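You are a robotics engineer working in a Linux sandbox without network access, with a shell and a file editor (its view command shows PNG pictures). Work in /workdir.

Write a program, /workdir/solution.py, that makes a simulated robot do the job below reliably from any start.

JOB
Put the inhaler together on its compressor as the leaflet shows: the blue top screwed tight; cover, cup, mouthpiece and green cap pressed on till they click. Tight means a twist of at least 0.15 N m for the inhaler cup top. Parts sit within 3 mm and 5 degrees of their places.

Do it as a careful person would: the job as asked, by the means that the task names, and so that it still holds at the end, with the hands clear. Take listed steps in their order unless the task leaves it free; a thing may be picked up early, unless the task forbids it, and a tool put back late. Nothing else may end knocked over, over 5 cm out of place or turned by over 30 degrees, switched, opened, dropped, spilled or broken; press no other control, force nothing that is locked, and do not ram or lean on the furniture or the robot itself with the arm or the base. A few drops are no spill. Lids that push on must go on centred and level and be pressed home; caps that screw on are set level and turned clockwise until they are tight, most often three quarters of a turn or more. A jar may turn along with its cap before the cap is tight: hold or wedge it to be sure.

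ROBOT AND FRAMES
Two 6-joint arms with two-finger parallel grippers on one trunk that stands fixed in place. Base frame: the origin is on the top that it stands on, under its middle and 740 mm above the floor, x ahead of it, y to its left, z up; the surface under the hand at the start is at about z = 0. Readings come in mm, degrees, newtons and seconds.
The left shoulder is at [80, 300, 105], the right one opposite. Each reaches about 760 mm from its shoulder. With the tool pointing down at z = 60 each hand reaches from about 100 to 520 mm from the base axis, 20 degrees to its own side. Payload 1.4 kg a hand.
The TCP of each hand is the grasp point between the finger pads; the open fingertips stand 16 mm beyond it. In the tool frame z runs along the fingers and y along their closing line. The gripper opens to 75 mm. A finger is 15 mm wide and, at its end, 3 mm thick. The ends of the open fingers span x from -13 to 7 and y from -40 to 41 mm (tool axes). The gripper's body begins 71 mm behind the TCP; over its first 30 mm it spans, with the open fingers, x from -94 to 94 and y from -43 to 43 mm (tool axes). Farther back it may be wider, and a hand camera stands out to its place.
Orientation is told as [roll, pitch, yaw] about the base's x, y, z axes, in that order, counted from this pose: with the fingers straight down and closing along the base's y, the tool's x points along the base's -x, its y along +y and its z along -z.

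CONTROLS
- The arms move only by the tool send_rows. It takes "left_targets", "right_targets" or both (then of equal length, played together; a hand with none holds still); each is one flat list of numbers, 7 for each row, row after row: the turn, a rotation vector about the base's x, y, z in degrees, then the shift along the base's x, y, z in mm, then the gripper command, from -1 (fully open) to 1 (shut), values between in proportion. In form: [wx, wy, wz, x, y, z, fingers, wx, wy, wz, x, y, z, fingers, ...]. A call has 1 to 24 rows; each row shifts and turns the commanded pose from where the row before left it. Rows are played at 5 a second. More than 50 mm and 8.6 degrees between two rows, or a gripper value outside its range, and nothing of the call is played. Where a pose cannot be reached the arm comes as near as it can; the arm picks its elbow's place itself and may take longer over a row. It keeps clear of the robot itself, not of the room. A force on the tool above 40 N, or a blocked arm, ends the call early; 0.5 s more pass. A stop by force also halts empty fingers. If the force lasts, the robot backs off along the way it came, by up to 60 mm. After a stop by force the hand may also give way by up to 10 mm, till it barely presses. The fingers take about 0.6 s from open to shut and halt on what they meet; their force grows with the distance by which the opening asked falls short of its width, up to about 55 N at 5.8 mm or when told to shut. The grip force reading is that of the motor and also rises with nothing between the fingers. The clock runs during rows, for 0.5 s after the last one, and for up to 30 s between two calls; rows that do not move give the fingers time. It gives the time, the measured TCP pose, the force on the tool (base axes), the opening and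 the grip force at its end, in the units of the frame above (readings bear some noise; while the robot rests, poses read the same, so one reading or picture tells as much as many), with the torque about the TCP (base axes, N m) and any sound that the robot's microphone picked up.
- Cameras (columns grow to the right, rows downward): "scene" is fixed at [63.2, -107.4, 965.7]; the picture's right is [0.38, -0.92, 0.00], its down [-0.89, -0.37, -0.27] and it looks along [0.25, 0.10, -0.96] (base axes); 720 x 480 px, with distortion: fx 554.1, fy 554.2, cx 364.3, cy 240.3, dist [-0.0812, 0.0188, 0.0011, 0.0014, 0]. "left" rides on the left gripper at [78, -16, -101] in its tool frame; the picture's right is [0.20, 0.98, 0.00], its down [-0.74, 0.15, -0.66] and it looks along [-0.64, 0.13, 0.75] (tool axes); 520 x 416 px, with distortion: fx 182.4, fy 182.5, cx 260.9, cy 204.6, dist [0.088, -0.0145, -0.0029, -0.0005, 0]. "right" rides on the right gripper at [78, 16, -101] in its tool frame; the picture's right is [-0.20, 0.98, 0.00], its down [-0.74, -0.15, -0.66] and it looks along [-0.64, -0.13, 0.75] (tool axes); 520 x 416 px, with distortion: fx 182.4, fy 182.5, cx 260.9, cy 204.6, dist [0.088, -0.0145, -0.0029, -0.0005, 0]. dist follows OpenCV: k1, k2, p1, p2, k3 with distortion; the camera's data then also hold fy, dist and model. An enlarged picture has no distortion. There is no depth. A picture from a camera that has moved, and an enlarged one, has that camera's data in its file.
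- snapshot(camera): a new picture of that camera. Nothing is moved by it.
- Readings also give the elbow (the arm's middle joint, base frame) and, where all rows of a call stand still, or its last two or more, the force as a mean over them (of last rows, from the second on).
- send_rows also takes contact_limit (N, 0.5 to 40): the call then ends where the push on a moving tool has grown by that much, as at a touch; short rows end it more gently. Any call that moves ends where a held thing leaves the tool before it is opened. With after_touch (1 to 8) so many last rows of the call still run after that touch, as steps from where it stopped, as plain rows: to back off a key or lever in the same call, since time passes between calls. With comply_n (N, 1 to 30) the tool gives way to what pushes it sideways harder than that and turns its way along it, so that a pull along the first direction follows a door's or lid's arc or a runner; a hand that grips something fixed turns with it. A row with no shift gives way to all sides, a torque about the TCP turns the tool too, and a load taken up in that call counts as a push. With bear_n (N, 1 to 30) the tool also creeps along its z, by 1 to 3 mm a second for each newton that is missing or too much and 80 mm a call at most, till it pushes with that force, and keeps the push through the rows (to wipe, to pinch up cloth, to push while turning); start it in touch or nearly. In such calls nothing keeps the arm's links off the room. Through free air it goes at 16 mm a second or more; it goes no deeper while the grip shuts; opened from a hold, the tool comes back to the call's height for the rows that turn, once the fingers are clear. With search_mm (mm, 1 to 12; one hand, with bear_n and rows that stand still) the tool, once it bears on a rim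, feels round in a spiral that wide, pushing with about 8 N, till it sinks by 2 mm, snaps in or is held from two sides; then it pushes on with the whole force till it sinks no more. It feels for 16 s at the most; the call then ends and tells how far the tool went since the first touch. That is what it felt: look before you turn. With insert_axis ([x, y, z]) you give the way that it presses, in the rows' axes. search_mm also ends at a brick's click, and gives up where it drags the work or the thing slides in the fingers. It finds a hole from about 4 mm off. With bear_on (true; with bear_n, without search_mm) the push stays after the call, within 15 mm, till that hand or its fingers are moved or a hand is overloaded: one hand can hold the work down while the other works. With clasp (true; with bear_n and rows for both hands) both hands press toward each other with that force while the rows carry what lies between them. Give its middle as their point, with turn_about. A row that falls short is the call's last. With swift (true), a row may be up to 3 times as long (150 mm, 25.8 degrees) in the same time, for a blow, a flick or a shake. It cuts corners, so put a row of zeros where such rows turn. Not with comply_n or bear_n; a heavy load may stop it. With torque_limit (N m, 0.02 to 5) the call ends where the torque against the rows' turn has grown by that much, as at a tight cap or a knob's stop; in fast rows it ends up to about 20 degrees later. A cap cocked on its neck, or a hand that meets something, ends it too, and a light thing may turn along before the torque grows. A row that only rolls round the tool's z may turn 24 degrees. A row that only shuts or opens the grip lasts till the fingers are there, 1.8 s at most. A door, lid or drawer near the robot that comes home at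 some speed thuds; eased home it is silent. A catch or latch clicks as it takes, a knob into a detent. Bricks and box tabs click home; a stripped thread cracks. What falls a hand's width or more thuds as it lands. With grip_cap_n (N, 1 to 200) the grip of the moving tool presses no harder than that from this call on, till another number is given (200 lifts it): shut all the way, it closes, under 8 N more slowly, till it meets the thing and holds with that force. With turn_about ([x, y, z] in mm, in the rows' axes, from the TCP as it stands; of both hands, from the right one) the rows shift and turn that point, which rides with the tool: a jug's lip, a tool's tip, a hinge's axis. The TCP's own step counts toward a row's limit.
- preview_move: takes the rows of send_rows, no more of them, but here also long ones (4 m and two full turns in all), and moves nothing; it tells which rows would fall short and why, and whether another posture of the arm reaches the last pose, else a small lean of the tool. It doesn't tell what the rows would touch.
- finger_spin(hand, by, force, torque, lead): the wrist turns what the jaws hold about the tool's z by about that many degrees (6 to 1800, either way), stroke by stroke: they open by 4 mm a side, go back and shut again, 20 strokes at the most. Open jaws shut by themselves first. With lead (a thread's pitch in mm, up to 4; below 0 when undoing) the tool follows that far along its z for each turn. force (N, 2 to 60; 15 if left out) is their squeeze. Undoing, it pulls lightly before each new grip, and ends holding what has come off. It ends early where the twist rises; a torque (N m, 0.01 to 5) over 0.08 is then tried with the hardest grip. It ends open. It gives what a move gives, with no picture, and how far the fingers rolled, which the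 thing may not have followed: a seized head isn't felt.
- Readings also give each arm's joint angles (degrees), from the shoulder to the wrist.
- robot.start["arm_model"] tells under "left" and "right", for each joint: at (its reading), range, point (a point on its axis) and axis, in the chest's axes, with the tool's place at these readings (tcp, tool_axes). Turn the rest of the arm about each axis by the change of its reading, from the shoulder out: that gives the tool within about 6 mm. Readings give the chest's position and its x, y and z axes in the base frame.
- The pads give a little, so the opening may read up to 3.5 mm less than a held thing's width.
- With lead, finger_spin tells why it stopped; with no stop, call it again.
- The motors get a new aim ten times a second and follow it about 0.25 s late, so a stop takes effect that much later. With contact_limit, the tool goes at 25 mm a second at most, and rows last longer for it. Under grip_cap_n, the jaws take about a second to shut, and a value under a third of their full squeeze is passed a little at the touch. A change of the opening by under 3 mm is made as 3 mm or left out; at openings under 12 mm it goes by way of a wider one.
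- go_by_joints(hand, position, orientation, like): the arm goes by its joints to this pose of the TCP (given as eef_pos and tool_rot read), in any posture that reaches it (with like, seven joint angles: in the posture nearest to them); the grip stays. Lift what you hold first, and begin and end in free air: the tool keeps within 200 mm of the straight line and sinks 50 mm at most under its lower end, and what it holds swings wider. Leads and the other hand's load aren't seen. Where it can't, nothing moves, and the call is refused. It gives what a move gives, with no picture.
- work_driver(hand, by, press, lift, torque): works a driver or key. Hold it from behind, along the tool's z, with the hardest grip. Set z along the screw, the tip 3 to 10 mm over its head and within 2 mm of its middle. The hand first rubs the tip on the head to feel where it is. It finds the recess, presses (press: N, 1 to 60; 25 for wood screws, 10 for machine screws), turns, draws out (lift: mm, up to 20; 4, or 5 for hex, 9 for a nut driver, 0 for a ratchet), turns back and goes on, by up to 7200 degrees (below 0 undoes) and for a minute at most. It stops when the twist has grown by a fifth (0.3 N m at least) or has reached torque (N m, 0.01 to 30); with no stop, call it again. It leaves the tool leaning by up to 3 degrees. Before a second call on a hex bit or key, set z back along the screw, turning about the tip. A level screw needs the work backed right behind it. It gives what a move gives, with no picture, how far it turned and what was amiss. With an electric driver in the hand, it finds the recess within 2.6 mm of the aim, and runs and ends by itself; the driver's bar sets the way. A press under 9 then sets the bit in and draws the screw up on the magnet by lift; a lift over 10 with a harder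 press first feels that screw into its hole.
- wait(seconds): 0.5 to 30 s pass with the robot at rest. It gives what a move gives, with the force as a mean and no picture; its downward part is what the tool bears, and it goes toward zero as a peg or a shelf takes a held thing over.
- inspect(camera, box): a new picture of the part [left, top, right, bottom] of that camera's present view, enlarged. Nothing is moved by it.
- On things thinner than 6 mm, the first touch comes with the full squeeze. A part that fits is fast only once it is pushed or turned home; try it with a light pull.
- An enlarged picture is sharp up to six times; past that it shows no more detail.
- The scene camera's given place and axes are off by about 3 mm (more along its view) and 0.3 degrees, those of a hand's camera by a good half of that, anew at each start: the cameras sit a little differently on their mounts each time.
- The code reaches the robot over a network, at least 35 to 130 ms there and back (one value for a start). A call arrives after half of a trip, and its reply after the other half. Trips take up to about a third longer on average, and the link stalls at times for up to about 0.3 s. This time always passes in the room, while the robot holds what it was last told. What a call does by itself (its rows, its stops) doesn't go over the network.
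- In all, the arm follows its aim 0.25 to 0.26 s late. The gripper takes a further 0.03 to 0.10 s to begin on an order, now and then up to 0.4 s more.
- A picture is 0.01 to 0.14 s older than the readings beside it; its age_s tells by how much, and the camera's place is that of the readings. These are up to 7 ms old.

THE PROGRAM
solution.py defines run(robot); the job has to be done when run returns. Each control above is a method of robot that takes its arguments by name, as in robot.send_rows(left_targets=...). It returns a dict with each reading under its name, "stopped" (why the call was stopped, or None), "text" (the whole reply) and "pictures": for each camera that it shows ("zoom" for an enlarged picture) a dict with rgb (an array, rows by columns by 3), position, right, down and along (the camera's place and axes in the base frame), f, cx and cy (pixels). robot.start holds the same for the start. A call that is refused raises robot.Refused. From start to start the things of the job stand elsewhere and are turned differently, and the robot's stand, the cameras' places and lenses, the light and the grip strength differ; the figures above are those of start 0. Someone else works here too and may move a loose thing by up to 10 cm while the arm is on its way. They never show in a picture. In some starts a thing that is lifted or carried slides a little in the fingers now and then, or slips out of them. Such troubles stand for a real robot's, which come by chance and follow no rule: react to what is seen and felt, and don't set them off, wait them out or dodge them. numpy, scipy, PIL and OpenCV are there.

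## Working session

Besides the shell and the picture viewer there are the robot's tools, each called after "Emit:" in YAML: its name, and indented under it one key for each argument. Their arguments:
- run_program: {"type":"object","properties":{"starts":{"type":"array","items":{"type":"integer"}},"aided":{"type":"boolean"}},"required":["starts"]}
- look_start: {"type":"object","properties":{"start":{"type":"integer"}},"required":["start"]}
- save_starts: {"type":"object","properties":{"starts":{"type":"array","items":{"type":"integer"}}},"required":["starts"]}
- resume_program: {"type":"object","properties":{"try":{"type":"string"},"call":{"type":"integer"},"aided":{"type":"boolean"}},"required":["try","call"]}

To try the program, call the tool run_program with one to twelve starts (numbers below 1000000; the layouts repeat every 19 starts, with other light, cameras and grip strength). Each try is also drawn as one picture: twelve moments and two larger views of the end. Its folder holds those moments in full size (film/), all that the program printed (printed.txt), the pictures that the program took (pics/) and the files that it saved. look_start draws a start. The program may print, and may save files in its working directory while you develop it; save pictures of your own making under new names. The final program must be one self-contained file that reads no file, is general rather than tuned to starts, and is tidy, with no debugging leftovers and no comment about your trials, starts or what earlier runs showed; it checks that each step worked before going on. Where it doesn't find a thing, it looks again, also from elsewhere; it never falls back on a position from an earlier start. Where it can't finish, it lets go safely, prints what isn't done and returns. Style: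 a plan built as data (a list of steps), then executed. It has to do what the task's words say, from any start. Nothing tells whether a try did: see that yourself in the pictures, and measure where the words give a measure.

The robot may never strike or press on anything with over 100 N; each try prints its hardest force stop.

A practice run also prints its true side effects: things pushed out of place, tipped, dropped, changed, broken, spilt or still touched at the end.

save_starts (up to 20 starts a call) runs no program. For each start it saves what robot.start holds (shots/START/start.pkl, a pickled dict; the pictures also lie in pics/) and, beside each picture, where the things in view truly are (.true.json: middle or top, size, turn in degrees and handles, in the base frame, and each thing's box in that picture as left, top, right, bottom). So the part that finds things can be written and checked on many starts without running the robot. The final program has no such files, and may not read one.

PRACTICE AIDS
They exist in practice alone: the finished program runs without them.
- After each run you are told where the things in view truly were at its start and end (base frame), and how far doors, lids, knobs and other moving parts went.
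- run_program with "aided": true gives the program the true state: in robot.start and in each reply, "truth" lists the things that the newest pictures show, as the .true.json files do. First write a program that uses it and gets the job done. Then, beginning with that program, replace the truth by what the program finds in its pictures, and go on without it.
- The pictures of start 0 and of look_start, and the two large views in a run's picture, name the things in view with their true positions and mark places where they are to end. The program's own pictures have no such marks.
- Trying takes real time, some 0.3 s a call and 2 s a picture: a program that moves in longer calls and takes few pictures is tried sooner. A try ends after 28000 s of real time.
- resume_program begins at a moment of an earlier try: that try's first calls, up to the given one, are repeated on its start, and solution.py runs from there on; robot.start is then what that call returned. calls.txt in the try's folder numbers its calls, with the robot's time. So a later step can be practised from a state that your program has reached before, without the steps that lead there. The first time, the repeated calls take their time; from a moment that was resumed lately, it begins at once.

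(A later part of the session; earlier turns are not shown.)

```bash
cd /workdir && cat src/find.py
```

```text
# ---------------------------------------------------------------- finding things

CELL = 2.5
TABLE_GRID = np.stack(np.meshgrid(np.arange(40.0, 620.0, CELL), np.arange(-540.0, 540.0, CELL), indexing="ij"), -1)


def from_above(view, z, things=()):
    """The picture's colours laid out on the table's grid at a height, and where it shows that grid."""
    points = np.dstack([TABLE_GRID, np.full(TABLE_GRID.shape[:2], z)])
    coarse = points[::2, ::2]
    seen = view.sees(coarse.reshape(-1, 3), things, 3.0).reshape(coarse.shape[:2])
    return view.sample(view.project(points)), np.kron(seen, np.ones((2, 2), np.float32))


def peaks(score, count, apart):
    """Value, row and column of the highest places of a map."""
    score, found = score.astype(np.float32), []
    for _ in range(count):
        _, value, _, (column, row) = cv2.minMaxLoc(score)
        found.append((value, row, column))
        cv2.circle(score, (column, row), apart, -1e9, -1)
    return found


def best_places(layers, stencil, reach, yaws, count=1):
    """Level poses where maps agree best with a stencil, which gives each map's weights at points of its own frame."""
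    n = int(reach / CELL)
    offsets = np.stack(np.meshgrid(*[np.arange(-n, n + 1) * CELL] * 2, indexing="ij"), -1)
    found = []
    for yaw in yaws:
        weights = stencil(*np.moveaxis(offsets @ spin(2, yaw)[:2, :2], -1, 0))
        score = sum(cv2.filter2D(np.float32(layer), -1, np.float32(w), borderType=cv2.BORDER_CONSTANT)
                    for layer, w in zip(layers, weights))
        found += [(value, pose(spin(2, yaw), (*TABLE_GRID[i, j], 0))) for value, i, j in peaks(score, min(count, 2), 16)]
    best = []
    for _, T in sorted(found, key=lambda f: -f[0]):
        if len(best) < count and all(np.any(np.greater(gap(T, B), (25, 25))) for B in best):
            best.append(T)
    return best


def within(x, y, half):
    return (np.abs(x) < half[0]) & (np.abs(y) < half[1])


def share(mask):
    return mask / mask.sum()


def levelled(T):
    return pose(spin(2, bearing(T[:3, 0])), T[:3, 3] * (1, 1, 0))


def find_board(view):
    """The board's pose and the move that brings the view into agreement with its being level, or None."""
    colours, seen = from_above(view, BOARD_TOP)
    mat = (likeness(colours, MAT * (1, 1, 1.4, 1.4)) - 0.4) * seen
    T, = best_places([mat], lambda x, y: [2.0 * within(x, y, MAT_HALF) - within(x, y, MAT_HALF + 25)], 330,
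                     np.arange(-110, -69, 2.0))
    rough = 1.0 if view.eye[2] > 400 else 3.0
    result = fit([(view, SHAPES["board"], T, 1.0)], motions_of(np.eye(3) * 4 * rough, np.diag([0.3, 0.3, 0.8]) * rough),
                 T[:3, 3], searches=3)
    if result.support < 0.45 or result.count < 50:
        return None
    found = result.move @ T
    return levelled(found), levelled(found) @ inv(found)


def colour_cast(view, world):
    points = apply(world.places["board"], corners(range(-240, 241, 12), range(-112, 113, 12), [BOARD_TOP]))
    colours = view.sample(view.project(points[view.sees(points)])[None])[0]
    colours = colours[likeness(colours, MAT * (1, 1, 1.5, 1.5)) > 0.4]
    return np.float32([0, *(np.median(colours[:, 1:], 0) - MAT[:2])]) if len(colours) > 20 else np.zeros(3, np.float32)


def compressor_guesses(view):
    def stencil(x, y):
        disc = np.hypot(x - SPIGOT, y) < 21
        return [share(within(x, y, (78, 48)) & ~disc) - 0.4 * share(within(x, y, (102, 72)) & ~within(x, y, (86, 56))),
                0.6 * share(disc) - 0.6 * share((np.hypot(x - SPIGOT, y) < 36) & ~disc)]

    colours, seen = from_above(view, DECK)
    return best_places([likeness(colours, WHITE) * seen, likeness(colours, PALE_BLUE) * seen], stencil, 126,
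                       range(0, 360, 8), 6)


def assembly_items(views, world, T):
    """What to fit for the compressor at T with the parts that are on it."""
    members = [("compressor", T, 1.0)] + [(name, T @ PARTS[name].seat, 0.2 if SHAPES[name].clear else 0.6)
                                          for name in world.fitted if name not in ("filter", "cone")]
    return [(view, SHAPES[name], P, weight) for view in views for name, P, weight in members]


def find_leaflet(view, world):
    """The pose of the leaflet's lower edge: where the table's colour gives way to white behind the board."""
    colours, seen = from_above(view, 1.0, world.things(skip=("board", "leaflet")))
    behind = apply(inv(world.places["board"]), np.dstack([TABLE_GRID, 0 * seen]))[..., 1] - BOARD_HALF[1]
    white = (likeness(colours, WHITE * (1, 1, 1.3, 1.3)) - 0.4) * seen * (behind > 4)
    return best_places([white], lambda x, y: [np.sign(y) * within(x, y, (210, 20))], 225, np.arange(-104, -75, 1.5))[0]


def part_spots(view, world, name, height=20.0, count=3):
    """Places on the table, or on the compressor, that look most like a part by colour and size."""
    part = PARTS[name]
    colours, seen = from_above(view, height, world.things(skip=("board", "peg", name)))
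    if height > DECK:
        seen *= world.room(np.dstack([TABLE_GRID, 0 * seen + DECK - 3]), skip=(name,)) < 8
    alike = np.float32(likeness(colours, part.shape.colour) * seen)
    size = min(band[0] for band in part.bands) / CELL
    near, far = (cv2.GaussianBlur(alike, (0, 0), size * k) for k in (0.6, 3.0))
    return [np.array([*TABLE_GRID[i, j], height]) for value, i, j in peaks(near - far, count, 16) if value > 0.12]


def silhouette(view, shape, T, scale, size):
    mask = np.zeros(size, np.uint8)
    for piece in shape.pieces:
        outline = cv2.convexHull(np.float32((view.project(apply(T, piece)) + 0.5) * scale - 0.5))
        cv2.fillConvexPoly(mask, np.rint(outline * 8).astype(np.int32), 1, shift=3)
    return mask


def fit_resting(view, world, name, T, loose=2.0):
    """Fit a part that lies on the table or the board. Across the board's edge it may lean."""
    part = PARTS[name]
    middle = apply(T, part.shape.centre)
    inside = world.inside_board(apply(T, part.points))
    astride = inside.min() < 2 and inside.max() > -2 or middle[2] > DECK
    upright = abs(T[2, 2]) > 0.7
    turns = list(np.eye(3)[:2] * (7.0 if astride else 0.7))
    if not (upright and part.round):
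        turns += [UP * 2.5 * loose] + ([] if part.round or upright else [T[:3, 2] * 3.0])
    motions = motions_of(np.diag([loose, loose, 2.5 if astride else 1.0]), turns)
    return fit([(view, part.shape, T, 1.0)], motions, middle, world.things(skip=(name,)))


Sighting = namedtuple("Sighting", "T score")


def recognise(view, world, name, spot, guesses=(), reach=30.0):
    """Try a part near a spot in all the ways it can rest; the best of them, with a score from 0 to 1."""
    part = PARTS[name]
    scale = min(1.0, np.linalg.norm(spot - view.eye) / view.f[0] / 0.9)
    alike = cv2.resize(np.float32(likeness(view.features, part.shape.colour)), None, fx=scale, fy=scale,
                       interpolation=cv2.INTER_AREA)
    pixels = (np.indices(alike.shape)[::-1].reshape(2, -1).T + 0.5) / scale - 0.5
    on_level = view.on_level(pixels, spot[2])
    seen = view.sees(on_level, world.things(skip=(name, "board", "peg"))).reshape(alike.shape)
    alike = np.where(seen, alike, np.float32(0.3))
    allowed = (np.linalg.norm(on_level - spot, axis=1) < reach).reshape(alike.shape)

    def stencil(T):
        inner = silhouette(view, part.shape, T, scale, alike.shape)
        band = cv2.dilate(inner, np.ones((9, 9), np.uint8)) - inner
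        return np.float32(inner / max(inner.sum(), 1) - 0.7 * band / max(band.sum(), 1))

    starts = [(T, 1.0) for T in guesses]
    for R, height, likely in part.rests:
        tries = []
        for yaw in range(0, 360, 360 if part.round and abs(R[2, 2]) > 0.99 else 12):
            T = pose(spin(2, yaw) @ R, UP * (height + world.level(spot)))
            T = shifted(T, (spot - apply(T, part.shape.centre)) * (1, 1, 0))
            middle = apply(T, part.shape.centre)
            weights = stencil(T)
            anchor = np.rint((view.project(middle) + 0.5) * scale - 0.5).astype(int)
            x, y, w, h = cv2.boundingRect(np.uint8(weights != 0))
            if not (x <= anchor[0] < x + w and y <= anchor[1] < y + h):
                continue
            score = cv2.filter2D(alike, -1, weights[y:y + h, x:x + w], anchor=tuple((anchor - (x, y)).tolist()))
            value, row, column = peaks(np.where(allowed, score, -1), 1, 1)[0]
            uv = view.project(middle) + ((column, row) - anchor) / scale
            lift = world.level(view.on_level(uv, middle[2])) - world.level(spot)
            tries.append((value, shifted(T, view.on_level(uv, middle[2] + lift) - middle)))
        kept = []
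        for _, T in sorted(tries, key=lambda t: -t[0]):
            if len(kept) < (4 if part.shape.clear else 2) and all(gap(T, K)[1] > 30 for K in kept):
                kept.append(T)
        starts += [(T, likely) for T in kept]
        if kept and R[2, 2] > 0.99 and abs(world.inside_board(kept[0][:3, 3])) < part.shape.radius:
            starts.append((turned(kept[0], np.cross(UP, world.off_board(spot)) * 16, apply(kept[0], part.shape.centre)), likely))
    best = Sighting(None, 0.0)
    for T, likely in starts:
        result = fit_resting(view, world, name, T)
        T = result.move @ T
        points = apply(T, part.points)
        shown = view.sees(points, world.things(skip=(name, "board", "peg"))).mean()
        score = 0.7 * result.support + 0.4 * np.sum(alike * stencil(T)) - 0.08 * (1 - likely)
        score *= min(1.0, 0.3 + shown)
        if score > best.score:
            best = Sighting(T, score)
    return best
```

```bash
cd /workdir && grep -v '^ \|^Trace\|^cv2' runs/015_start20/log.txt | cut -c1-200 | sed -n '1,400p' | grep -v ' wide \| close \| above ' | tail -130
```

```text
[  10.5] compressor [ 387.7 -122.3    0. ] -163.4 ov001 compressor true [385.0, -127.0, 49.0] yaw -164.0 tilt 0 z [8.0, 89.0]
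[  10.5]  recognise cone 0.74 [448.8  17.   30.9] tilt 0 dir 171 0.3s ov002 cone true [447.0, 13.0, 31.0] yaw 7.0 tilt 0 z [8.0, 54.0]
[  10.5]  recognise cap 0.69 [219.6 205.9   6.5] tilt 0 dir 51 0.3s ov003 cap true [218.0, 202.0, 7.0] yaw -61.0 tilt 0 z [0.0, 13.0]
[  10.5]  recognise top 0.57 [ 448.8 -331.8   30. ] tilt 0 dir 39 0.6s ov004 top true [446.0, -337.0, 29.0] yaw -67.0 tilt 0 z [8.0, 50.0]
[  10.5]  recognise filter 0.87 [302.4  16.2  19. ] tilt 0 dir 176 0.3s ov005 filter true [301.0, 12.0, 19.0] yaw -45.0 tilt 0 z [8.0, 30.0]
[  10.5]  recognise mouthpiece 0.30 [18.7 12.6 14.1] tilt 90 dir 1 0.6s ov006 mouthpiece true [374.0, -240.0, 20.0] yaw 23.0 tilt 90 z [2.0, 38.0]
[  10.5]  recognise mouthpiece 0.74 [ 359.8 -242.8   22.4] tilt 90 dir -67 0.6s ov007 mouthpiece true [374.0, -240.0, 20.0] yaw 23.0 tilt 90 z [2.0, 38.0]
[  10.5]  recognise cover 0.82 [230.7 132.4  21.2] tilt 0 dir -1 0.3s ov008 cover true [229.0, 129.0, 21.0] yaw -143.0 tilt 0 z [8.0, 34.0]
[  10.5]  recognise cup 0.63 [ 258.4 -287.5   27.5] tilt 90 dir -3 0.7s ov009 cup true [256.0, -292.0, 27.0] yaw -2.0 tilt 90 z [8.0, 46.0]
[  10.5] plan filter right final cost 4.3 w 18.6 alpha -20 h 28 q [ 67  25 100  52 110 -99] [ 14  24  86  66  70 103] 1.3s
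[  28.7]  recognise filter 0.55 [302.8  16.   19.6] tilt 0 dir 17 0.2s ov011 filter true [301.0, 12.0, 19.0] yaw -45.0 tilt 0 z [8.0, 30.0]
[  42.7]   grip filter sup 0.53 n 52 [-1.2 -0.3  0.9] [-0.1 -0.4 -0. ] op 17.8 7.0 ov012
[  59.0]   grip filter sup 0.69 n 52 [ 0.  -0.1  0.1] [0.2 0.1 0.1] op 17.8 7.5 
[  59.0] seat filter miss [ 1.  -1.1 26.6] tilt 0.8  filter true [430.0, -114.0, 116.0] yaw 62.0 tilt 2 z [105.0, 127.0]
[  62.5]   grip filter sup 0.66 n 53 [ 0.1  0.1 -0.1] [-0.1  0.  -0. ] op 17.8 6.9 
[  62.5] seat filter miss [ 1.3 -1.3 14.8] tilt 0.5  filter true [430.0, -115.0, 104.0] yaw 62.0 tilt 1 z [92.0, 115.0]
[  68.0]   grip filter sup 0.67 n 53 [ 0.   0.  -0.1] [-0. -0. -0.] op 17.8 6.9 
[  68.0] seat filter miss [ 0.3  0.3 13.3] tilt 0.3  filter true [429.0, -113.0, 102.0] yaw 62.0 tilt 1 z [91.0, 113.0]
[  70.7]   push - [-0.3  0.4  2. ] F [0.  0.6 2.4] op 17.8
[  74.4] onseat filter 0.66 [ 0.5 -0.4 -0.4] tilt 2.3 yaw -0.0 ov025 filter true [430.0, -113.0, 87.0] yaw 62.0 tilt 0 z [76.0, 98.0]
[  74.4] DONE filter real 99
[  74.4] plan cover right final cost 3.3 w 37.0 alpha 20 h 24 q [ 70  39  72  58 108  54] [ 25  26  77  64  76 -49] 1.3s
[  83.2]  recognise cover 0.69 [230.  131.8  22.5] tilt 0 dir -43 0.3s ov027 cover true [229.0, 129.0, 21.0] yaw -143.0 tilt 0 z [8.0, 34.0]
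[  93.2]   grip cover sup 0.65 n 151 [-0.9 -0.3  0.7] [ 0.4  0.  -0.1] op 35.9 21.7 ov028
[  98.8]   grip cover sup 0.47 n 112 [-0.2 -0.1  0.6] [ 0.1  0.1 -0. ] op 35.9 21.4 
[  98.8] seat cover miss [-1.4  2.5 27.4] tilt 0.8  cover true [427.0, -111.0, 117.0] yaw -82.0 tilt 1 z [104.0, 131.0]
[ 106.8]   grip cover sup 0.41 n 124 [-0.  -0.1 -0. ] [ 0.1 -0.1 -0. ] op 35.9 22.1 
[ 106.8] seat cover miss [-0.3 -1.4 16.5] tilt 0.5  cover true [429.0, -115.0, 106.0] yaw -82.0 tilt 0 z [93.0, 119.0]
[ 108.9]   grip cover sup 0.44 n 124 [-0.1 -0.   0. ] [-0.1 -0.1  0. ] op 35.9 21.5 
[ 108.9] seat cover miss [-0.5  0.3 15. ] tilt 0.3  cover true [428.0, -113.0, 105.0] yaw -81.0 tilt 0 z [92.0, 118.0]
[ 111.6]   push - [-0.2  2.3  1.6] F [4.3 2.6 1.4] op 35.9
[ 112.9]   push 6 [-0.7  1.6  0. ] F [2.8 1.2 5.3] op 35.9
[ 114.3]   push 9 [-0.8  1.5 -0.5] F [ 1.5 -0.2  7.9] op 35.9
[ 115.8]   push 12 [-0.8  0.8 -1. ] F [ 1.3  1.  10.8] op 35.9
[ 117.1]   push 15 [-1.4  1.1 -1.5] F [ 0.3 -0.3 12.9] op 35.9
[ 118.5]    >> send_rows None snap
[ 118.5]   push 18 [-1.6  0.3 -2.6] F [ 2.   0.8 16.4] op 35.9
[ 120.2]   push 30 [-0.4  1.8 -0.3] F [-1.3  0.5 -3.6] op 35.9
[ 124.1] onseat cover 0.45 [ 0.1 -0.2  0.2] tilt 0.2 yaw 0.0 ov041 cover true [429.0, -114.0, 89.0] yaw -82.0 tilt 0 z [76.0, 102.0]
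[ 124.1] DONE cover real 176
[ 124.1] plan cup right final cost 4.3 w 37.8 alpha 70 h 32 q [  1  18 111  71  90   4] [  4  -9 136  14  27 -47] 0.7s
[ 131.5]  recognise cup 0.67 [ 257.8 -292.    27.3] tilt 90 dir -3 0.3s ov043 cup true [255.0, -296.0, 27.0] yaw -94.0 tilt 90 z [4.0, 50.0]
[ 141.1]   grip cup sup 0.33 n 187 [-3.  -1.3  3.3] [ 0.2 -3.2  0.1] op 36.2 22.2 ov044
[ 150.5]   grip cup sup 0.28 n 128 [ 1.4  0.8 -1.5] [-0.4  2.7  0.8] op 36.2 22.1 ov046
[ 150.5] seat cup miss [-0.2 -4.6 20.2] tilt 1.4  cup true [346.0, -143.0, 119.0] yaw -87.0 tilt 5 z [93.0, 146.0]
[ 158.7]   grip cup sup 0.30 n 115 [-0.3  0.5  0.5] [-0.2  0.2  0.3] op 36.2 21.9 ov051
[ 158.7] seat cup miss [-0.2  0.8 20.8] tilt 0.8  cup true [346.0, -138.0, 120.0] yaw -86.0 tilt 3 z [95.0, 145.0]
[ 166.8]   grip cup sup 0.28 n 128 [ 0.4  0.5 -0.2] [-0.2  1.3  0.2] op 36.2 21.7 ov056
[ 166.8] seat cup miss [ 2.1 -0.3 16.6] tilt 0.4  cup true [348.0, -139.0, 116.0] yaw -87.0 tilt 4 z [90.0, 141.0]
[ 174.8]   grip cup sup 0.27 n 129 [ 0.   0.5 -0. ] [ 0.   0.6 -0.5] op 36.2 21.8 ov061
[ 174.8] seat cup miss [-0.4  0.1 19.7] tilt 0.6  cup true [346.0, -139.0, 119.0] yaw -87.0 tilt 4 z [93.0, 144.0]
[ 177.8]   push - [-0.3  3.   2.6] F [0.9 0.  2.7] op 36.2
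[ 179.2]   push 6 [-0.5  2.4  0.2] F [-0.4 -0.9  7.1] op 36.2
[ 180.6]   push 9 [-0.5  2.  -0.8] F [-0.3 -1.8 11.6] op 36.2
[ 181.9]   push 12 [-1.2  2.1 -1.6] F [-1.4 -2.1 13.3] op 36.2
[ 183.3]    >> send_rows None snap
[ 183.3]   push 15 [-2.3  0.8 -3.6] F [-0.8 -2.5 17.7] op 36.2
[ 185.0]   push 30 [-0.8  2.2  0.2] F [-2.9 -4.2  2.4] op 36.2
[ 188.7] onseat cup 0.36 [-0.2 -0.4  0. ] tilt 0.5 yaw -0.0 ov068 cup true [347.0, -138.0, 100.0] yaw -86.0 tilt 0 z [76.0, 124.0]
[ 188.7] DONE cup real 283
[ 188.7] plan cone right final cost 3.8 w 12.0 alpha -30 h 49 q [ 53  47  63  66 122 -97] [  51    2  109   64  121 -102] 0.6s
[ 198.6]  recognise cone 0.76 [447.8  17.5  30.9] tilt 0 dir -36 0.2s ov070 cone true [447.0, 13.0, 31.0] yaw 7.0 tilt 0 z [8.0, 54.0]
[ 211.5]   grip cone sup 0.69 n 53 [-0.5  0.6 -1. ] [-1.9 -1.1 -1.2] op 10.8 12.0 ov071
[ 216.0]   grip cone sup 0.70 n 54 [-1.7 -0.3  2.2] [-0.2 -0.1 -0.2] op 10.8 11.3 
[ 216.0] seat cone miss [-2.4  3.2 42.6] tilt 0.1  cone true [344.0, -135.0, 162.0] yaw 9.0 tilt 0 z [138.0, 185.0]
[ 221.7]   grip cone sup 0.69 n 54 [-0.4 -0.1  0.7] [0.  0.1 0. ] op 10.8 11.1 
[ 221.7] seat cone miss [ 1. -1. 39.] tilt 0.6  cone true [347.0, -139.0, 159.0] yaw 8.0 tilt 1 z [136.0, 182.0]
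[ 224.0]   grip cone sup 0.71 n 52 [-0.1 -0.   0.2] [0. 0. 0.] op 10.8 10.9 
[ 224.0] seat cone miss [ 0.6  0.1 35.2] tilt 0.3  cone true [347.0, -138.0, 155.0] yaw 8.0 tilt 0 z [132.0, 178.0]
[ 227.7]   push - [-1.8  2.6 -0.8] F [ 0.3 -0.8  1.9] op 10.8
[ 231.4] onseat cone 0.62 [ 0.5  0.4 -4.9] tilt 0.1 yaw -0.0 ov084 cone true [347.0, -138.0, 115.0] yaw 9.0 tilt 0 z [92.0, 138.0]
[ 231.4] DONE cone real 337
[ 231.4] plan top right final cost 3.2 w 22.7 alpha 30 h 43 q [-11  17 102  43  67 -51] [ 24  -2  99  58  73 -33] 2.3s
[ 241.8]  recognise top 0.65 [ 448.9 -332.1   28. ] tilt 1 dir 58 0.5s ov086 top true [446.0, -337.0, 29.0] yaw -67.0 tilt 0 z [8.0, 50.0]
[ 252.3]   grip top sup 0.38 n 219 [-0.5 -1.7  0.8] [ 0.3  2.1 -0.1] op 21.9 21.4 ov087
[ 258.0]   grip top sup 0.43 n 182 [-0.3 -0.   0.3] [-0.1 -0.2  0.1] op 21.9 21.0 
[ 258.0] seat top miss [ 3.5 -3.1 18.3] tilt 0.6  top true [350.0, -141.0, 156.0] yaw -49.0 tilt 1 z [135.0, 177.0]
[ 262.6]   grip top sup 0.44 n 188 [-0.1  0.1  0.3] [-0.2  0.3  0.1] op 21.9 20.9 
[ 262.6] seat top miss [-0.4  1.1 14.6] tilt 0.7  top true [346.0, -137.0, 153.0] yaw -49.0 tilt 1 z [131.0, 174.0]
[ 270.7]   grip top sup 0.45 n 186 [-0.  -0.  -0.1] [ 0. -0. -0.] op 21.9 21.1 
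[ 270.7] seat top miss [-0.9  1.1 13.1] tilt 0.3  top true [345.0, -137.0, 151.0] yaw -49.0 tilt 2 z [129.0, 173.0]
[ 277.4]   grip top sup 0.46 n 188 [-0.1  0.1  0.1] [-0.1 -0.   0.1] op 21.9 21.8 
[ 277.4] seat top miss [ 0.6  0.  12.6] tilt 0.1  top true [346.0, -139.0, 151.0] yaw -49.0 tilt 2 z [129.0, 173.0]
[ 280.0]   push - [0.6 0.7 6.8] F [2.1 1.2 3.8] op 21.9
[ 286.2] stroke 75.0 twist 0.07 off [-1.   0.4  3.9] F [-4.1 -3.4  2. ] op 21.9 21.4
[ 289.8] onseat top 0.39 [-0.  -0.1  6.7] tilt 0.1 yaw -0.0 ov103 top true [347.0, -138.0, 144.0] yaw -118.0 tilt 0 z [123.0, 165.0]
[ 299.2] onseat top 0.47 [-0.1  0.7  6.2] tilt 0.5 yaw -0.0 ov107 top true [347.0, -138.0, 144.0] yaw -118.0 tilt 0 z [123.0, 165.0]
[ 314.7] stroke 150.0 twist 0.12 off [-4.1  4.9 -0.6] F [-4.  -2.9  1.2] op 41.6 14.1
[ 336.8] stroke 150.0 twist 0.15 off [-3.6  4.3  0.5] F [-2.9 -2.3  0.2] op 41.9 14.6
[ 358.9] stroke 150.0 twist 0.14 off [-3.7  4.4  0.5] F [-3.9 -1.6  0.3] op 42.1 11.7
[ 381.0] stroke 150.0 twist 0.17 off [-3.5  4.1  0.4] F [-3.4 -2.6 -0.4] op 42.1 13.4
[ 403.1] stroke 150.0 twist 0.15 off [-3.2  4.2  1. ] F [-3.4 -3.1  0. ] op 42.1 11.8
[ 425.1] stroke 150.0 twist 0.19 off [-3.8  4.5  0.4] F [-4.2 -2.  -0.3] op 42.1 14.0
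[ 447.2] stroke 150.0 twist 0.25 off [-8.3  7.5 -0.1] F [-5.9 -1.2  0.3] op 42.1 7.7
[ 459.0] onseat top 0.46 [ 0.2  0.4 -2.1] tilt 0.4 yaw -0.0 ov111 top true [347.0, -138.0, 136.0] yaw -43.0 tilt 0 z [115.0, 157.0]
[ 462.4] onseat top 0.47 [ 0.   0.8 -2.1] tilt 0.5 yaw -0.0 ov115 top true [347.0, -138.0, 136.0] yaw -43.0 tilt 0 z [115.0, 157.0]
[ 474.1]    >> send_rows stopped in row 23 (right hand): the held thing left the tool; the commanded pose is now the measured one None
[ 474.9] SETBACK the right arm stopped: stopped in row 23 (right hand): the held thing left the tool; the commanded pose is now the measured one t: 474.1 | left_eef_pos: [188.5, 456.5, 149.3] | left_t
[ 474.9] top: the right arm stopped: stopped in row 23 (right hand): the held thing left the tool; the commanded pose is now the measured one; trying again
[ 487.1] onseat top 0.47 [ 0.2  0.3 -2.2] tilt 0.2 yaw -0.0 ov119 top true [347.0, -138.0, 136.0] yaw -43.0 tilt 0 z [115.0, 157.0]
[ 498.9]    >> send_rows stopped in row 21 (right hand): the held thing left the tool; the commanded pose is now the measured one None
[ 499.6] SETBACK the right arm stopped: stopped in row 21 (right hand): the held thing left the tool; the commanded pose is now the measured one t: 498.9 | left_eef_pos: [189.0, 456.6, 149.4] | left_t
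[ 499.6] top: the right arm stopped: stopped in row 21 (right hand): the held thing left the tool; the commanded pose is now the measured one; trying again
[ 510.1] onseat top 0.46 [-0.  -0.3 -1.7] tilt 0.6 yaw -0.0 ov123 top true [347.0, -138.0, 136.0] yaw -43.0 tilt 0 z [115.0, 157.0]
[ 525.0] stroke 135.0 twist 0.12 off [ 6.1 -5.4  0.9] F [-1.2 -4.5  0.9] op 42.9 14.0
[ 546.6] stroke 135.0 twist 0.21 off [ 3.2 -3.  -0.7] F [-0.8 -4.5  0.5] op 42.9 10.3
[ 557.9] onseat top 0.45 [ 0.  -0.2 -1.7] tilt 0.6 yaw -0.0 ov127 top true [347.0, -138.0, 136.0] yaw -43.0 tilt 0 z [115.0, 157.0]
[ 562.4] onseat top 0.47 [ 0.1  0.5 -2.2] tilt 0.4 yaw -0.0 ov131 top true [347.0, -138.0, 136.0] yaw -43.0 tilt 0 z [115.0, 157.0]
[ 578.2] stroke 150.0 twist 0.33 off [-5.5  4.4 -0.5] F [-3.3 -2.   0.3] op 42.9 10.7
[ 582.1] SETBACK the compressor isn't where it was
[ 582.1] top: the compressor isn't where it was; trying again
[ 592.3] compressor [ 387.7 -122.3    0. ] -163.4 ov135 compressor true [385.0, -126.0, 49.0] yaw -164.0 tilt 0 z [8.0, 89.0]
[ 592.3] compressor [ 387.7 -122.3    0. ] -163.4 ov136 compressor true [385.0, -126.0, 49.0] yaw -164.0 tilt 0 z [8.0, 89.0]
[ 597.1] Traceback (most recent call last):
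```

```bash
cd /workdir && grep -n 'ov13[0-9]' runs/015_start20/log.txt | cut -c1-200; for s in 21 38; do echo == $s; grep -v '^ \|^Trace\|^cv2' runs/015_start$s/log.txt | cut -c1-215 | grep -v ' push \|  grip ' | tail -42; done
```

```text
174:[ 562.4]   close r ok sup 0.51 n 143 [-0.2  0.2  0.2] [-0.   0.2  0. ] err [-0.2  0.1  0.1 -0.7 -1.4 -0.6 -1.   2.8 -0.9] ov129 ov130
175:[ 562.4] onseat top 0.47 [ 0.1  0.5 -2.2] tilt 0.4 yaw -0.0 ov131 top true [347.0, -138.0, 136.0] yaw -43.0 tilt 0 z [115.0, 157.0]
177:[ 582.1]   wide r ok sup 0.62 n 190 [-0.7  0.4  0.2] [0.7 0.1 0.2] err [-0.4  0.4  0.  -0.6 -0.9 -0.7 -2.1  4.7 -0.2] ov132
178:[ 582.1]   close r FAIL sup 0.38 n 126 [-0.5  0.3  0.3] [ 0.1 -0.1 -0.1] err [-0.4  0.4  0.  -0.6 -0.9 -0.7 -2.1  4.7 -0.2] ov133 ov134
181:[ 592.3] compressor [ 387.7 -122.3    0. ] -163.4 ov135 compressor true [385.0, -126.0, 49.0] yaw -164.0 tilt 0 z [8.0, 89.0]
182:[ 592.3] compressor [ 387.7 -122.3    0. ] -163.4 ov136 compressor true [385.0, -126.0, 49.0] yaw -164.0 tilt 0 z [8.0, 89.0]
183:[ 597.1]   wide l FAIL sup 0.00 n 0 [0. 0. 0.] [0. 0. 0.] err [0. 0. 0. 0. 0. 0. 0. 0. 0.] ov137
184:[ 597.1]   wide l FAIL sup 0.00 n 0 [0. 0. 0.] [0. 0. 0.] err [0. 0. 0. 0. 0. 0. 0. 0. 0.] ov138
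== 21
[ 146.6]   wide l ok sup 0.70 n 154 [ 0.6  0.4 -0.2] [-0.2 -0.2  0.1] err [ 0.3 -0.2  0.5 -1.8 -0.1 -1.5 -7.  -2.7 -3.3] ov047
[ 146.6]   close l ok sup 0.62 n 101 [ 0.1  0.3 -0.2] [ 0.1  0.3 -0. ] err [ 0.3 -0.2  0.5 -1.9 -0.1 -1.5 -7.3 -2.8 -3.3] ov048 ov049
[ 146.6] seat cover miss [-1.1 -0.8 13.5] tilt 0.1  cover true [409.0, 89.0, 103.0] yaw 93.0 tilt 0 z [90.0, 116.0]
[ 156.6]    >> send_rows None snap
[ 162.3]   wide l ok sup 0.68 n 203 [0.6 0.6 0.6] [-0.3 -0.4 -0.1] err [ 0.3 -0.1  0.5 -1.7 -0.1 -1.4 -7.1 -3.  -3.2] ov050
[ 162.3]   close l ok sup 0.70 n 78 [-0.5  0.6  0.1] [-0.   0.1 -0.2] err [ 0.3 -0.1  0.6 -1.8 -0.1 -1.2 -7.1 -3.2 -3.1] ov051 ov052
[ 162.3] onseat cover 0.47 [0.2 0.2 0.2] tilt 0.2 yaw 0.0 ov053 cover true [410.0, 90.0, 89.0] yaw 93.0 tilt 0 z [76.0, 102.0]
[ 162.3] DONE cover real 238
[ 162.3] plan cup left final cost 6.5 w 37.8 alpha 80 h 32 q [57 51 53 75 72 38] [ 42  -5 148 -32 148  18] 6.5s
[ 174.2]   wide l ok sup 0.76 n 98 [-4.8 -2.4  2.3] [-0.1  0.1 -0. ] err [-0.1 -0.2  0.7 -1.8  0.2 -1.6 -6.2 -3.9 -3.9] ov054
[ 174.2]  recognise cup 0.59 [ 225.6 -115.7   29.2] tilt 90 dir -19 0.5s ov055 cup true [229.0, -114.0, 27.0] yaw 71.0 tilt 90 z [5.0, 49.0]
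[ 198.5]   wide l ok sup 0.52 n 60 [-2.1  2.4 -4.5] [-0.8 -0.   0.4] err [-0.   0.   0.  -1.8  0.1 -2.8 -6.2 -4.4 -3.2] ov057
[ 198.5]   close l ok sup 0.46 n 122 [-0.3  0.4 -0.4] [-0.1 -0.3 -0. ] err [-0.1  0.1 -0.2 -1.5 -0.  -2.8 -6.3 -4.9 -2.7] ov058 ov059
[ 198.5] seat cup miss [ 1.2 -2.1 31.9] tilt 0.9  cup true [409.0, 173.0, 132.0] yaw -164.0 tilt 1 z [108.0, 157.0]
[ 207.4]   wide l ok sup 0.67 n 43 [-1.  -1.9 -0.6] [-0.1 -0.1 -0.2] err [-0.2  0.2 -0.2 -1.4  0.1 -2.7 -6.2 -4.9 -2.4] ov060
[ 207.4]   close l ok sup 0.62 n 82 [-0.7 -1.  -0.5] [-0.  -0.  -0.1] err [-0.2  0.2 -0.2 -1.4  0.2 -2.8 -5.9 -4.6 -1.9] ov061 ov062
[ 207.4] seat cup miss [ 0.9  1.6 21. ] tilt 0.6  cup true [408.0, 178.0, 121.0] yaw -162.0 tilt 0 z [97.0, 145.0]
[ 212.1]   wide l ok sup 0.64 n 43 [-0.1 -0.9  0.1] [ 0.  -0.  -0.1] err [-0.2  0.2 -0.2 -1.4  0.3 -2.7 -5.9 -4.7 -1.9] ov063
[ 212.1]   close l ok sup 0.66 n 81 [-0.2 -0.6  0.1] [ 0.  -0.1 -0. ] err [-0.2  0.2 -0.2 -1.4  0.3 -2.7 -5.8 -4.4 -1.7] ov065 ov066
[ 212.1] seat cup miss [ 0.2  0.5 16.9] tilt 0.3  cup true [408.0, 177.0, 117.0] yaw -162.0 tilt 0 z [93.0, 141.0]
[ 217.1]   wide l ok sup 0.65 n 45 [-0.2  0.   0.2] [ 0.  0. -0.] err [-0.2  0.2 -0.2 -1.4  0.3 -2.7 -5.7 -4.4 -1.8] ov067
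[ 217.1]   close l ok sup 0.65 n 84 [-0.2  0.   0.1] [-0.1 -0.   0.1] err [-0.2  0.2 -0.2 -1.4  0.2 -2.8 -5.6 -4.4 -1.8] ov069 ov070
[ 217.1] seat cup miss [-1.3 -1.4 18.8] tilt 3.4  cup true [407.0, 175.0, 119.0] yaw -163.0 tilt 4 z [94.0, 144.0]
[ 224.9]   wide l ok sup 0.62 n 38 [-0.6  0.2 -0.7] [ 0.1 -0.1  0.1] err [-0.2  0.2 -0.2 -1.4  0.1 -2.8 -5.5 -4.3 -1.6] ov071
[ 224.9]   close l ok sup 0.63 n 70 [-0.4  0.  -0.6] [ 0.1 -0.1  0.1] err [-0.3  0.2 -0.1 -1.4 -0.  -2.8 -5.2 -4.2 -1. ] ov072 ov073
[ 224.9] seat cup miss [ 0.6  0.2 17.9] tilt 0.1  cup true [408.0, 176.0, 118.0] yaw -163.0 tilt 0 z [94.0, 142.0]
[ 229.8]   wide l ok sup 0.66 n 38 [0.8 0.6 0.4] [-0.  -0.2  0.1] err [-0.2  0.2 -0.1 -1.4 -0.1 -2.8 -5.3 -4.3 -0.9] ov074
[ 229.8]   close l ok sup 0.66 n 71 [0.5 0.4 0.1] [ 0.  -0.1  0. ] err [-0.2  0.2 -0.1 -1.3 -0.1 -2.7 -5.5 -4.4 -0.6] ov075 ov076
[ 229.8] seat cup miss [-0.7 -1.5 18.8] tilt 2.8  cup true [408.0, 175.0, 119.0] yaw -163.0 tilt 3 z [94.0, 144.0]
[ 235.0]   wide l ok sup 0.55 n 29 [-0.5 -1.5 -0.5] [-0.   0.  -0.1] err [-0.3  0.2 -0.1 -1.4 -0.  -2.8 -5.4 -4.3 -0.5] ov077
[ 235.0]   close l ok sup 0.58 n 56 [-0.4 -0.8 -0.3] [ 0.1  0.  -0.1] err [-0.3  0.2 -0.  -1.5  0.  -2.8 -5.2 -4.3 -0.3] ov079 ov080
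[ 235.0] seat cup miss [ 2.   1.9 19.7] tilt 0.5  cup true [410.0, 178.0, 120.0] yaw -162.0 tilt 0 z [96.0, 144.0]
[ 243.4]   wide l ok sup 0.62 n 30 [ 0.4  0.8 -0.2] [0.1 0.  0.1] err [-0.3  0.2 -0.  -1.5 -0.  -2.7 -5.3 -4.3 -0.3] ov081
[ 243.4]   close l ok sup 0.60 n 57 [ 0.2  0.5 -0.1] [0.1 0.  0.1] err [-0.3  0.2  0.  -1.5 -0.1 -2.7 -5.3 -4.4 -0.2] ov082 ov083
[ 243.4] seat cup miss [ 1.5  0.7 14.7] tilt 0.5  cup true [409.0, 176.0, 115.0] yaw -163.0 tilt 1 z [91.0, 139.0]
[ 248.1]   wide l ok sup 0.60 n 31 [0.7 0.7 0.5] [-0.1 -0.1  0.1] err [-0.3  0.2  0.  -1.5 -0.1 -2.7 -5.4 -4.4 -0.2] ov084
[ 248.1]   close l ok sup 0.58 n 56 [0.5 0.3 0.1] [-0.1 -0.1  0.1] err [-0.2  0.2  0.  -1.5 -0.2 -2.8 -5.5 -4.5 -0.1] ov085 ov086
[ 248.1] seat cup miss [-0.4 -0.9 19.5] tilt 4.2  cup true [408.0, 175.0, 120.0] yaw -163.0 tilt 4 z [94.0, 145.0]
[ 252.2]   wide l ok sup 0.59 n 26 [-1.3 -1.2 -0.9] [-0.1  0.1 -0.1] err [-0.3  0.2  0.1 -1.6 -0.2 -2.9 -5.4 -4.6 -0. ] ov087
[ 252.2] Traceback (most recent call last):


== 38
[ 193.6]   close l ok sup 0.59 n 175 [-0.2 -1.  -0.4] [ 0.1  0.1 -0.1] err [-0.1  0.5  0.  -1.7 -1.2 -4.8 -5.   2.8 -1.3] ov055 ov056
[ 193.6] seat filter miss [ 0.4  0.1 10.5] tilt 1.1  filter true [409.0, -68.0, 98.0] yaw 27.0 tilt 1 z [87.0, 109.0]
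[ 197.8]   wide l ok sup 0.44 n 99 [0.5 2.3 0.7] [-0.  -0.1  0.5] err [-0.1  0.6 -0.  -1.7 -1.5 -4.9 -4.9  2.8 -1.5] ov057
[ 197.8]   close l ok sup 0.56 n 173 [0.  0.1 0.4] [-0. -0.  0.] err [-0.1  0.6 -0.  -1.7 -1.5 -4.9 -4.9  2.7 -1.6] ov058 ov059
[ 197.8] seat filter miss [-0.2 -1.3 12.8] tilt 0.2  filter true [410.0, -68.0, 100.0] yaw 28.0 tilt 0 z [89.0, 111.0]
[ 205.9]   wide l ok sup 0.43 n 96 [-0.   1.2 -0.4] [ 0.2 -0.1  0.3] err [-0.1  0.6 -0.  -1.7 -1.7 -4.9 -4.8  2.8 -1.6] ov060
[ 205.9]   close l ok sup 0.58 n 169 [-0.2  0.  -0.3] [0.1 0.  0. ] err [-0.1  0.6 -0.  -1.7 -1.7 -4.9 -4.7  2.9 -1.6] ov061 ov062
[ 205.9] seat filter miss [ 1.4 -2.3 15. ] tilt 0.3  filter true [411.0, -69.0, 102.0] yaw 28.0 tilt 0 z [91.0, 114.0]
[ 211.6]   wide l ok sup 0.46 n 94 [ 0.1  1.5 -0. ] [-0.  -0.   0.3] err [-0.1  0.6 -0.  -1.8 -1.9 -5.  -4.6  3.  -1.6] ov063
[ 211.6]   close l ok sup 0.58 n 166 [0.1 0.3 0. ] [ 0.1 -0.   0.1] err [-0.1  0.6 -0.  -1.8 -2.  -5.  -4.6  2.9 -1.6] ov064 ov065
[ 211.6] seat filter miss [ 1.7 -1.2 14.6] tilt 0.2  filter true [411.0, -67.0, 102.0] yaw 28.0 tilt 0 z [91.0, 113.0]
[ 216.1]   wide l ok sup 0.49 n 97 [-0.1  0.6  0.6] [0.1 0.  0.2] err [-0.1  0.6 -0.  -1.8 -2.1 -4.9 -4.6  3.  -1.7] ov066
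[ 216.1]   close l ok sup 0.57 n 173 [-0.1 -0.8  0.2] [-0.1  0.  -0. ] err [-0.1  0.6  0.  -1.8 -2.1 -5.  -4.6  3.2 -1.7] ov067 ov068
[ 216.1] seat filter miss [ 2.  -0.8 12.3] tilt 0.3  filter true [412.0, -67.0, 100.0] yaw 29.0 tilt 0 z [89.0, 111.0]
[ 220.7]   wide l ok sup 0.49 n 100 [ 1.5  0.8 -0.4] [-0.1  0.1  0. ] err [-0.1  0.6  0.  -1.8 -2.1 -5.1 -4.7  3.1 -1.6] ov069
[ 220.7]   close l ok sup 0.49 n 174 [-0.8 -0.1 -0.3] [-0. -0. -0.] err [-0.1  0.6 -0.  -1.8 -2.1 -5.1 -4.5  3.2 -1.5] ov070 ov071
[ 220.7] seat filter miss [-0.7  0.4 13.1] tilt 0.4  filter true [410.0, -65.0, 101.0] yaw 29.0 tilt 0 z [89.0, 112.0]
[ 226.4]   wide l ok sup 0.44 n 99 [1.1 0.3 0.3] [0.3 0.  0. ] err [-0.1  0.6  0.  -1.8 -2.1 -5.  -4.6  3.3 -1.6] ov072
[ 226.4]   close l ok sup 0.50 n 175 [-0.7 -0.4  0. ] [-0.1  0.  -0. ] err [-0.1  0.6  0.  -1.8 -2.1 -5.1 -4.4  3.3 -1.6] ov073 ov074
[ 226.4] seat filter miss [-0.8  0.4 13.2] tilt 0.2  filter true [410.0, -65.0, 101.0] yaw 29.0 tilt 0 z [90.0, 112.0]
[ 230.7]   wide l ok sup 0.47 n 100 [1.7 0.3 0.9] [ 0.3 -0.   0. ] err [-0.1  0.6  0.  -1.8 -2.1 -5.  -4.6  3.4 -1.7] ov075
[ 230.7]   close l ok sup 0.52 n 172 [-0.8 -0.6  0.1] [-0.2  0.1 -0. ] err [-0.1  0.6  0.  -1.8 -2.1 -5.1 -4.4  3.4 -1.7] ov076 ov077
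[ 230.7] seat filter miss [-0.5 -1.3 13.6] tilt 0.1  filter true [410.0, -67.0, 101.0] yaw 29.0 tilt 0 z [90.0, 112.0]
[ 235.2]   wide l ok sup 0.48 n 94 [-0.6  0.9 -0.7] [ 0.1 -0.   0.2] err [-0.2  0.6  0.  -1.8 -2.2 -5.1 -4.3  3.5 -1.7] ov078
[ 235.2]   close l ok sup 0.59 n 169 [-0.3 -0.1 -0.4] [ 0.1 -0.   0. ] err [-0.2  0.5  0.  -1.9 -2.2 -5.1 -4.3  3.6 -1.6] ov079 ov080
[ 235.2] seat filter miss [ 1.2  0.4 14.4] tilt 0.2  filter true [411.0, -66.0, 102.0] yaw 29.0 tilt 0 z [91.0, 113.0]
[ 241.9]   wide l ok sup 0.48 n 96 [-0.8  0.3  0.2] [0.1 0.  0.1] err [-0.2  0.5  0.  -1.9 -2.2 -5.1 -4.2  3.6 -1.7] ov081
[ 241.9]   close l ok sup 0.54 n 171 [-0.3 -0.5 -0.1] [-0.1  0.  -0. ] err [-0.2  0.5  0.  -1.9 -2.2 -5.1 -4.1  3.8 -1.6] ov082 ov083
[ 241.9] seat filter miss [ 1.   1.4 13.3] tilt 0.2  filter true [410.0, -65.0, 101.0] yaw 29.0 tilt 0 z [90.0, 112.0]
[ 246.4]   wide l ok sup 0.48 n 95 [-0.6  0.5  0.6] [0.1 0.1 0.1] err [-0.2  0.6  0.  -1.9 -2.3 -5.2 -4.   3.8 -1.7] ov084
[ 246.4]   close l ok sup 0.58 n 170 [-0.2 -0.5  0.4] [-0.1 -0.  -0. ] err [-0.2  0.6  0.  -1.9 -2.3 -5.2 -3.9  3.9 -1.7] ov085 ov086
[ 246.4] seat filter miss [ 1.2  0.4 13.7] tilt 0.3  filter true [411.0, -66.0, 101.0] yaw 29.0 tilt 0 z [90.0, 112.0]
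[ 251.2]   wide l ok sup 0.51 n 96 [ 0.1  0.9 -0.6] [ 0.  -0.   0.1] err [-0.2  0.6  0.  -1.9 -2.4 -5.2 -3.9  3.9 -1.7] ov087
[ 251.2]   close l ok sup 0.58 n 170 [ 0.2 -0.  -0.3] [ 0.1 -0.   0. ] err [-0.2  0.5  0.  -1.9 -2.4 -5.2 -3.9  4.  -1.6] ov088 ov089
[ 251.2] seat filter miss [-0.1 -1.5 14.9] tilt 0.1  filter true [409.0, -68.0, 102.0] yaw 29.0 tilt 0 z [91.0, 113.0]
[ 255.8] SETBACK the filter doesn't go onto its seat
[ 255.8] filter: the filter doesn't go onto its seat; trying again
[ 259.2] plan filter left final cost 4.3 w 18.6 alpha 70 h 23 q [ 53  10 115 -12 113  13] [ 52  14 121 -23 112  13] 0.3s
[ 261.3]   wide l ok sup 0.48 n 99 [ 0.7  1.2 -0.2] [ 0.2 -0.1  0. ] err [-0.2  0.5  0.  -2.  -2.5 -5.  -4.   3.8 -1.6] ov090
[ 261.3] Traceback (most recent call last):
```

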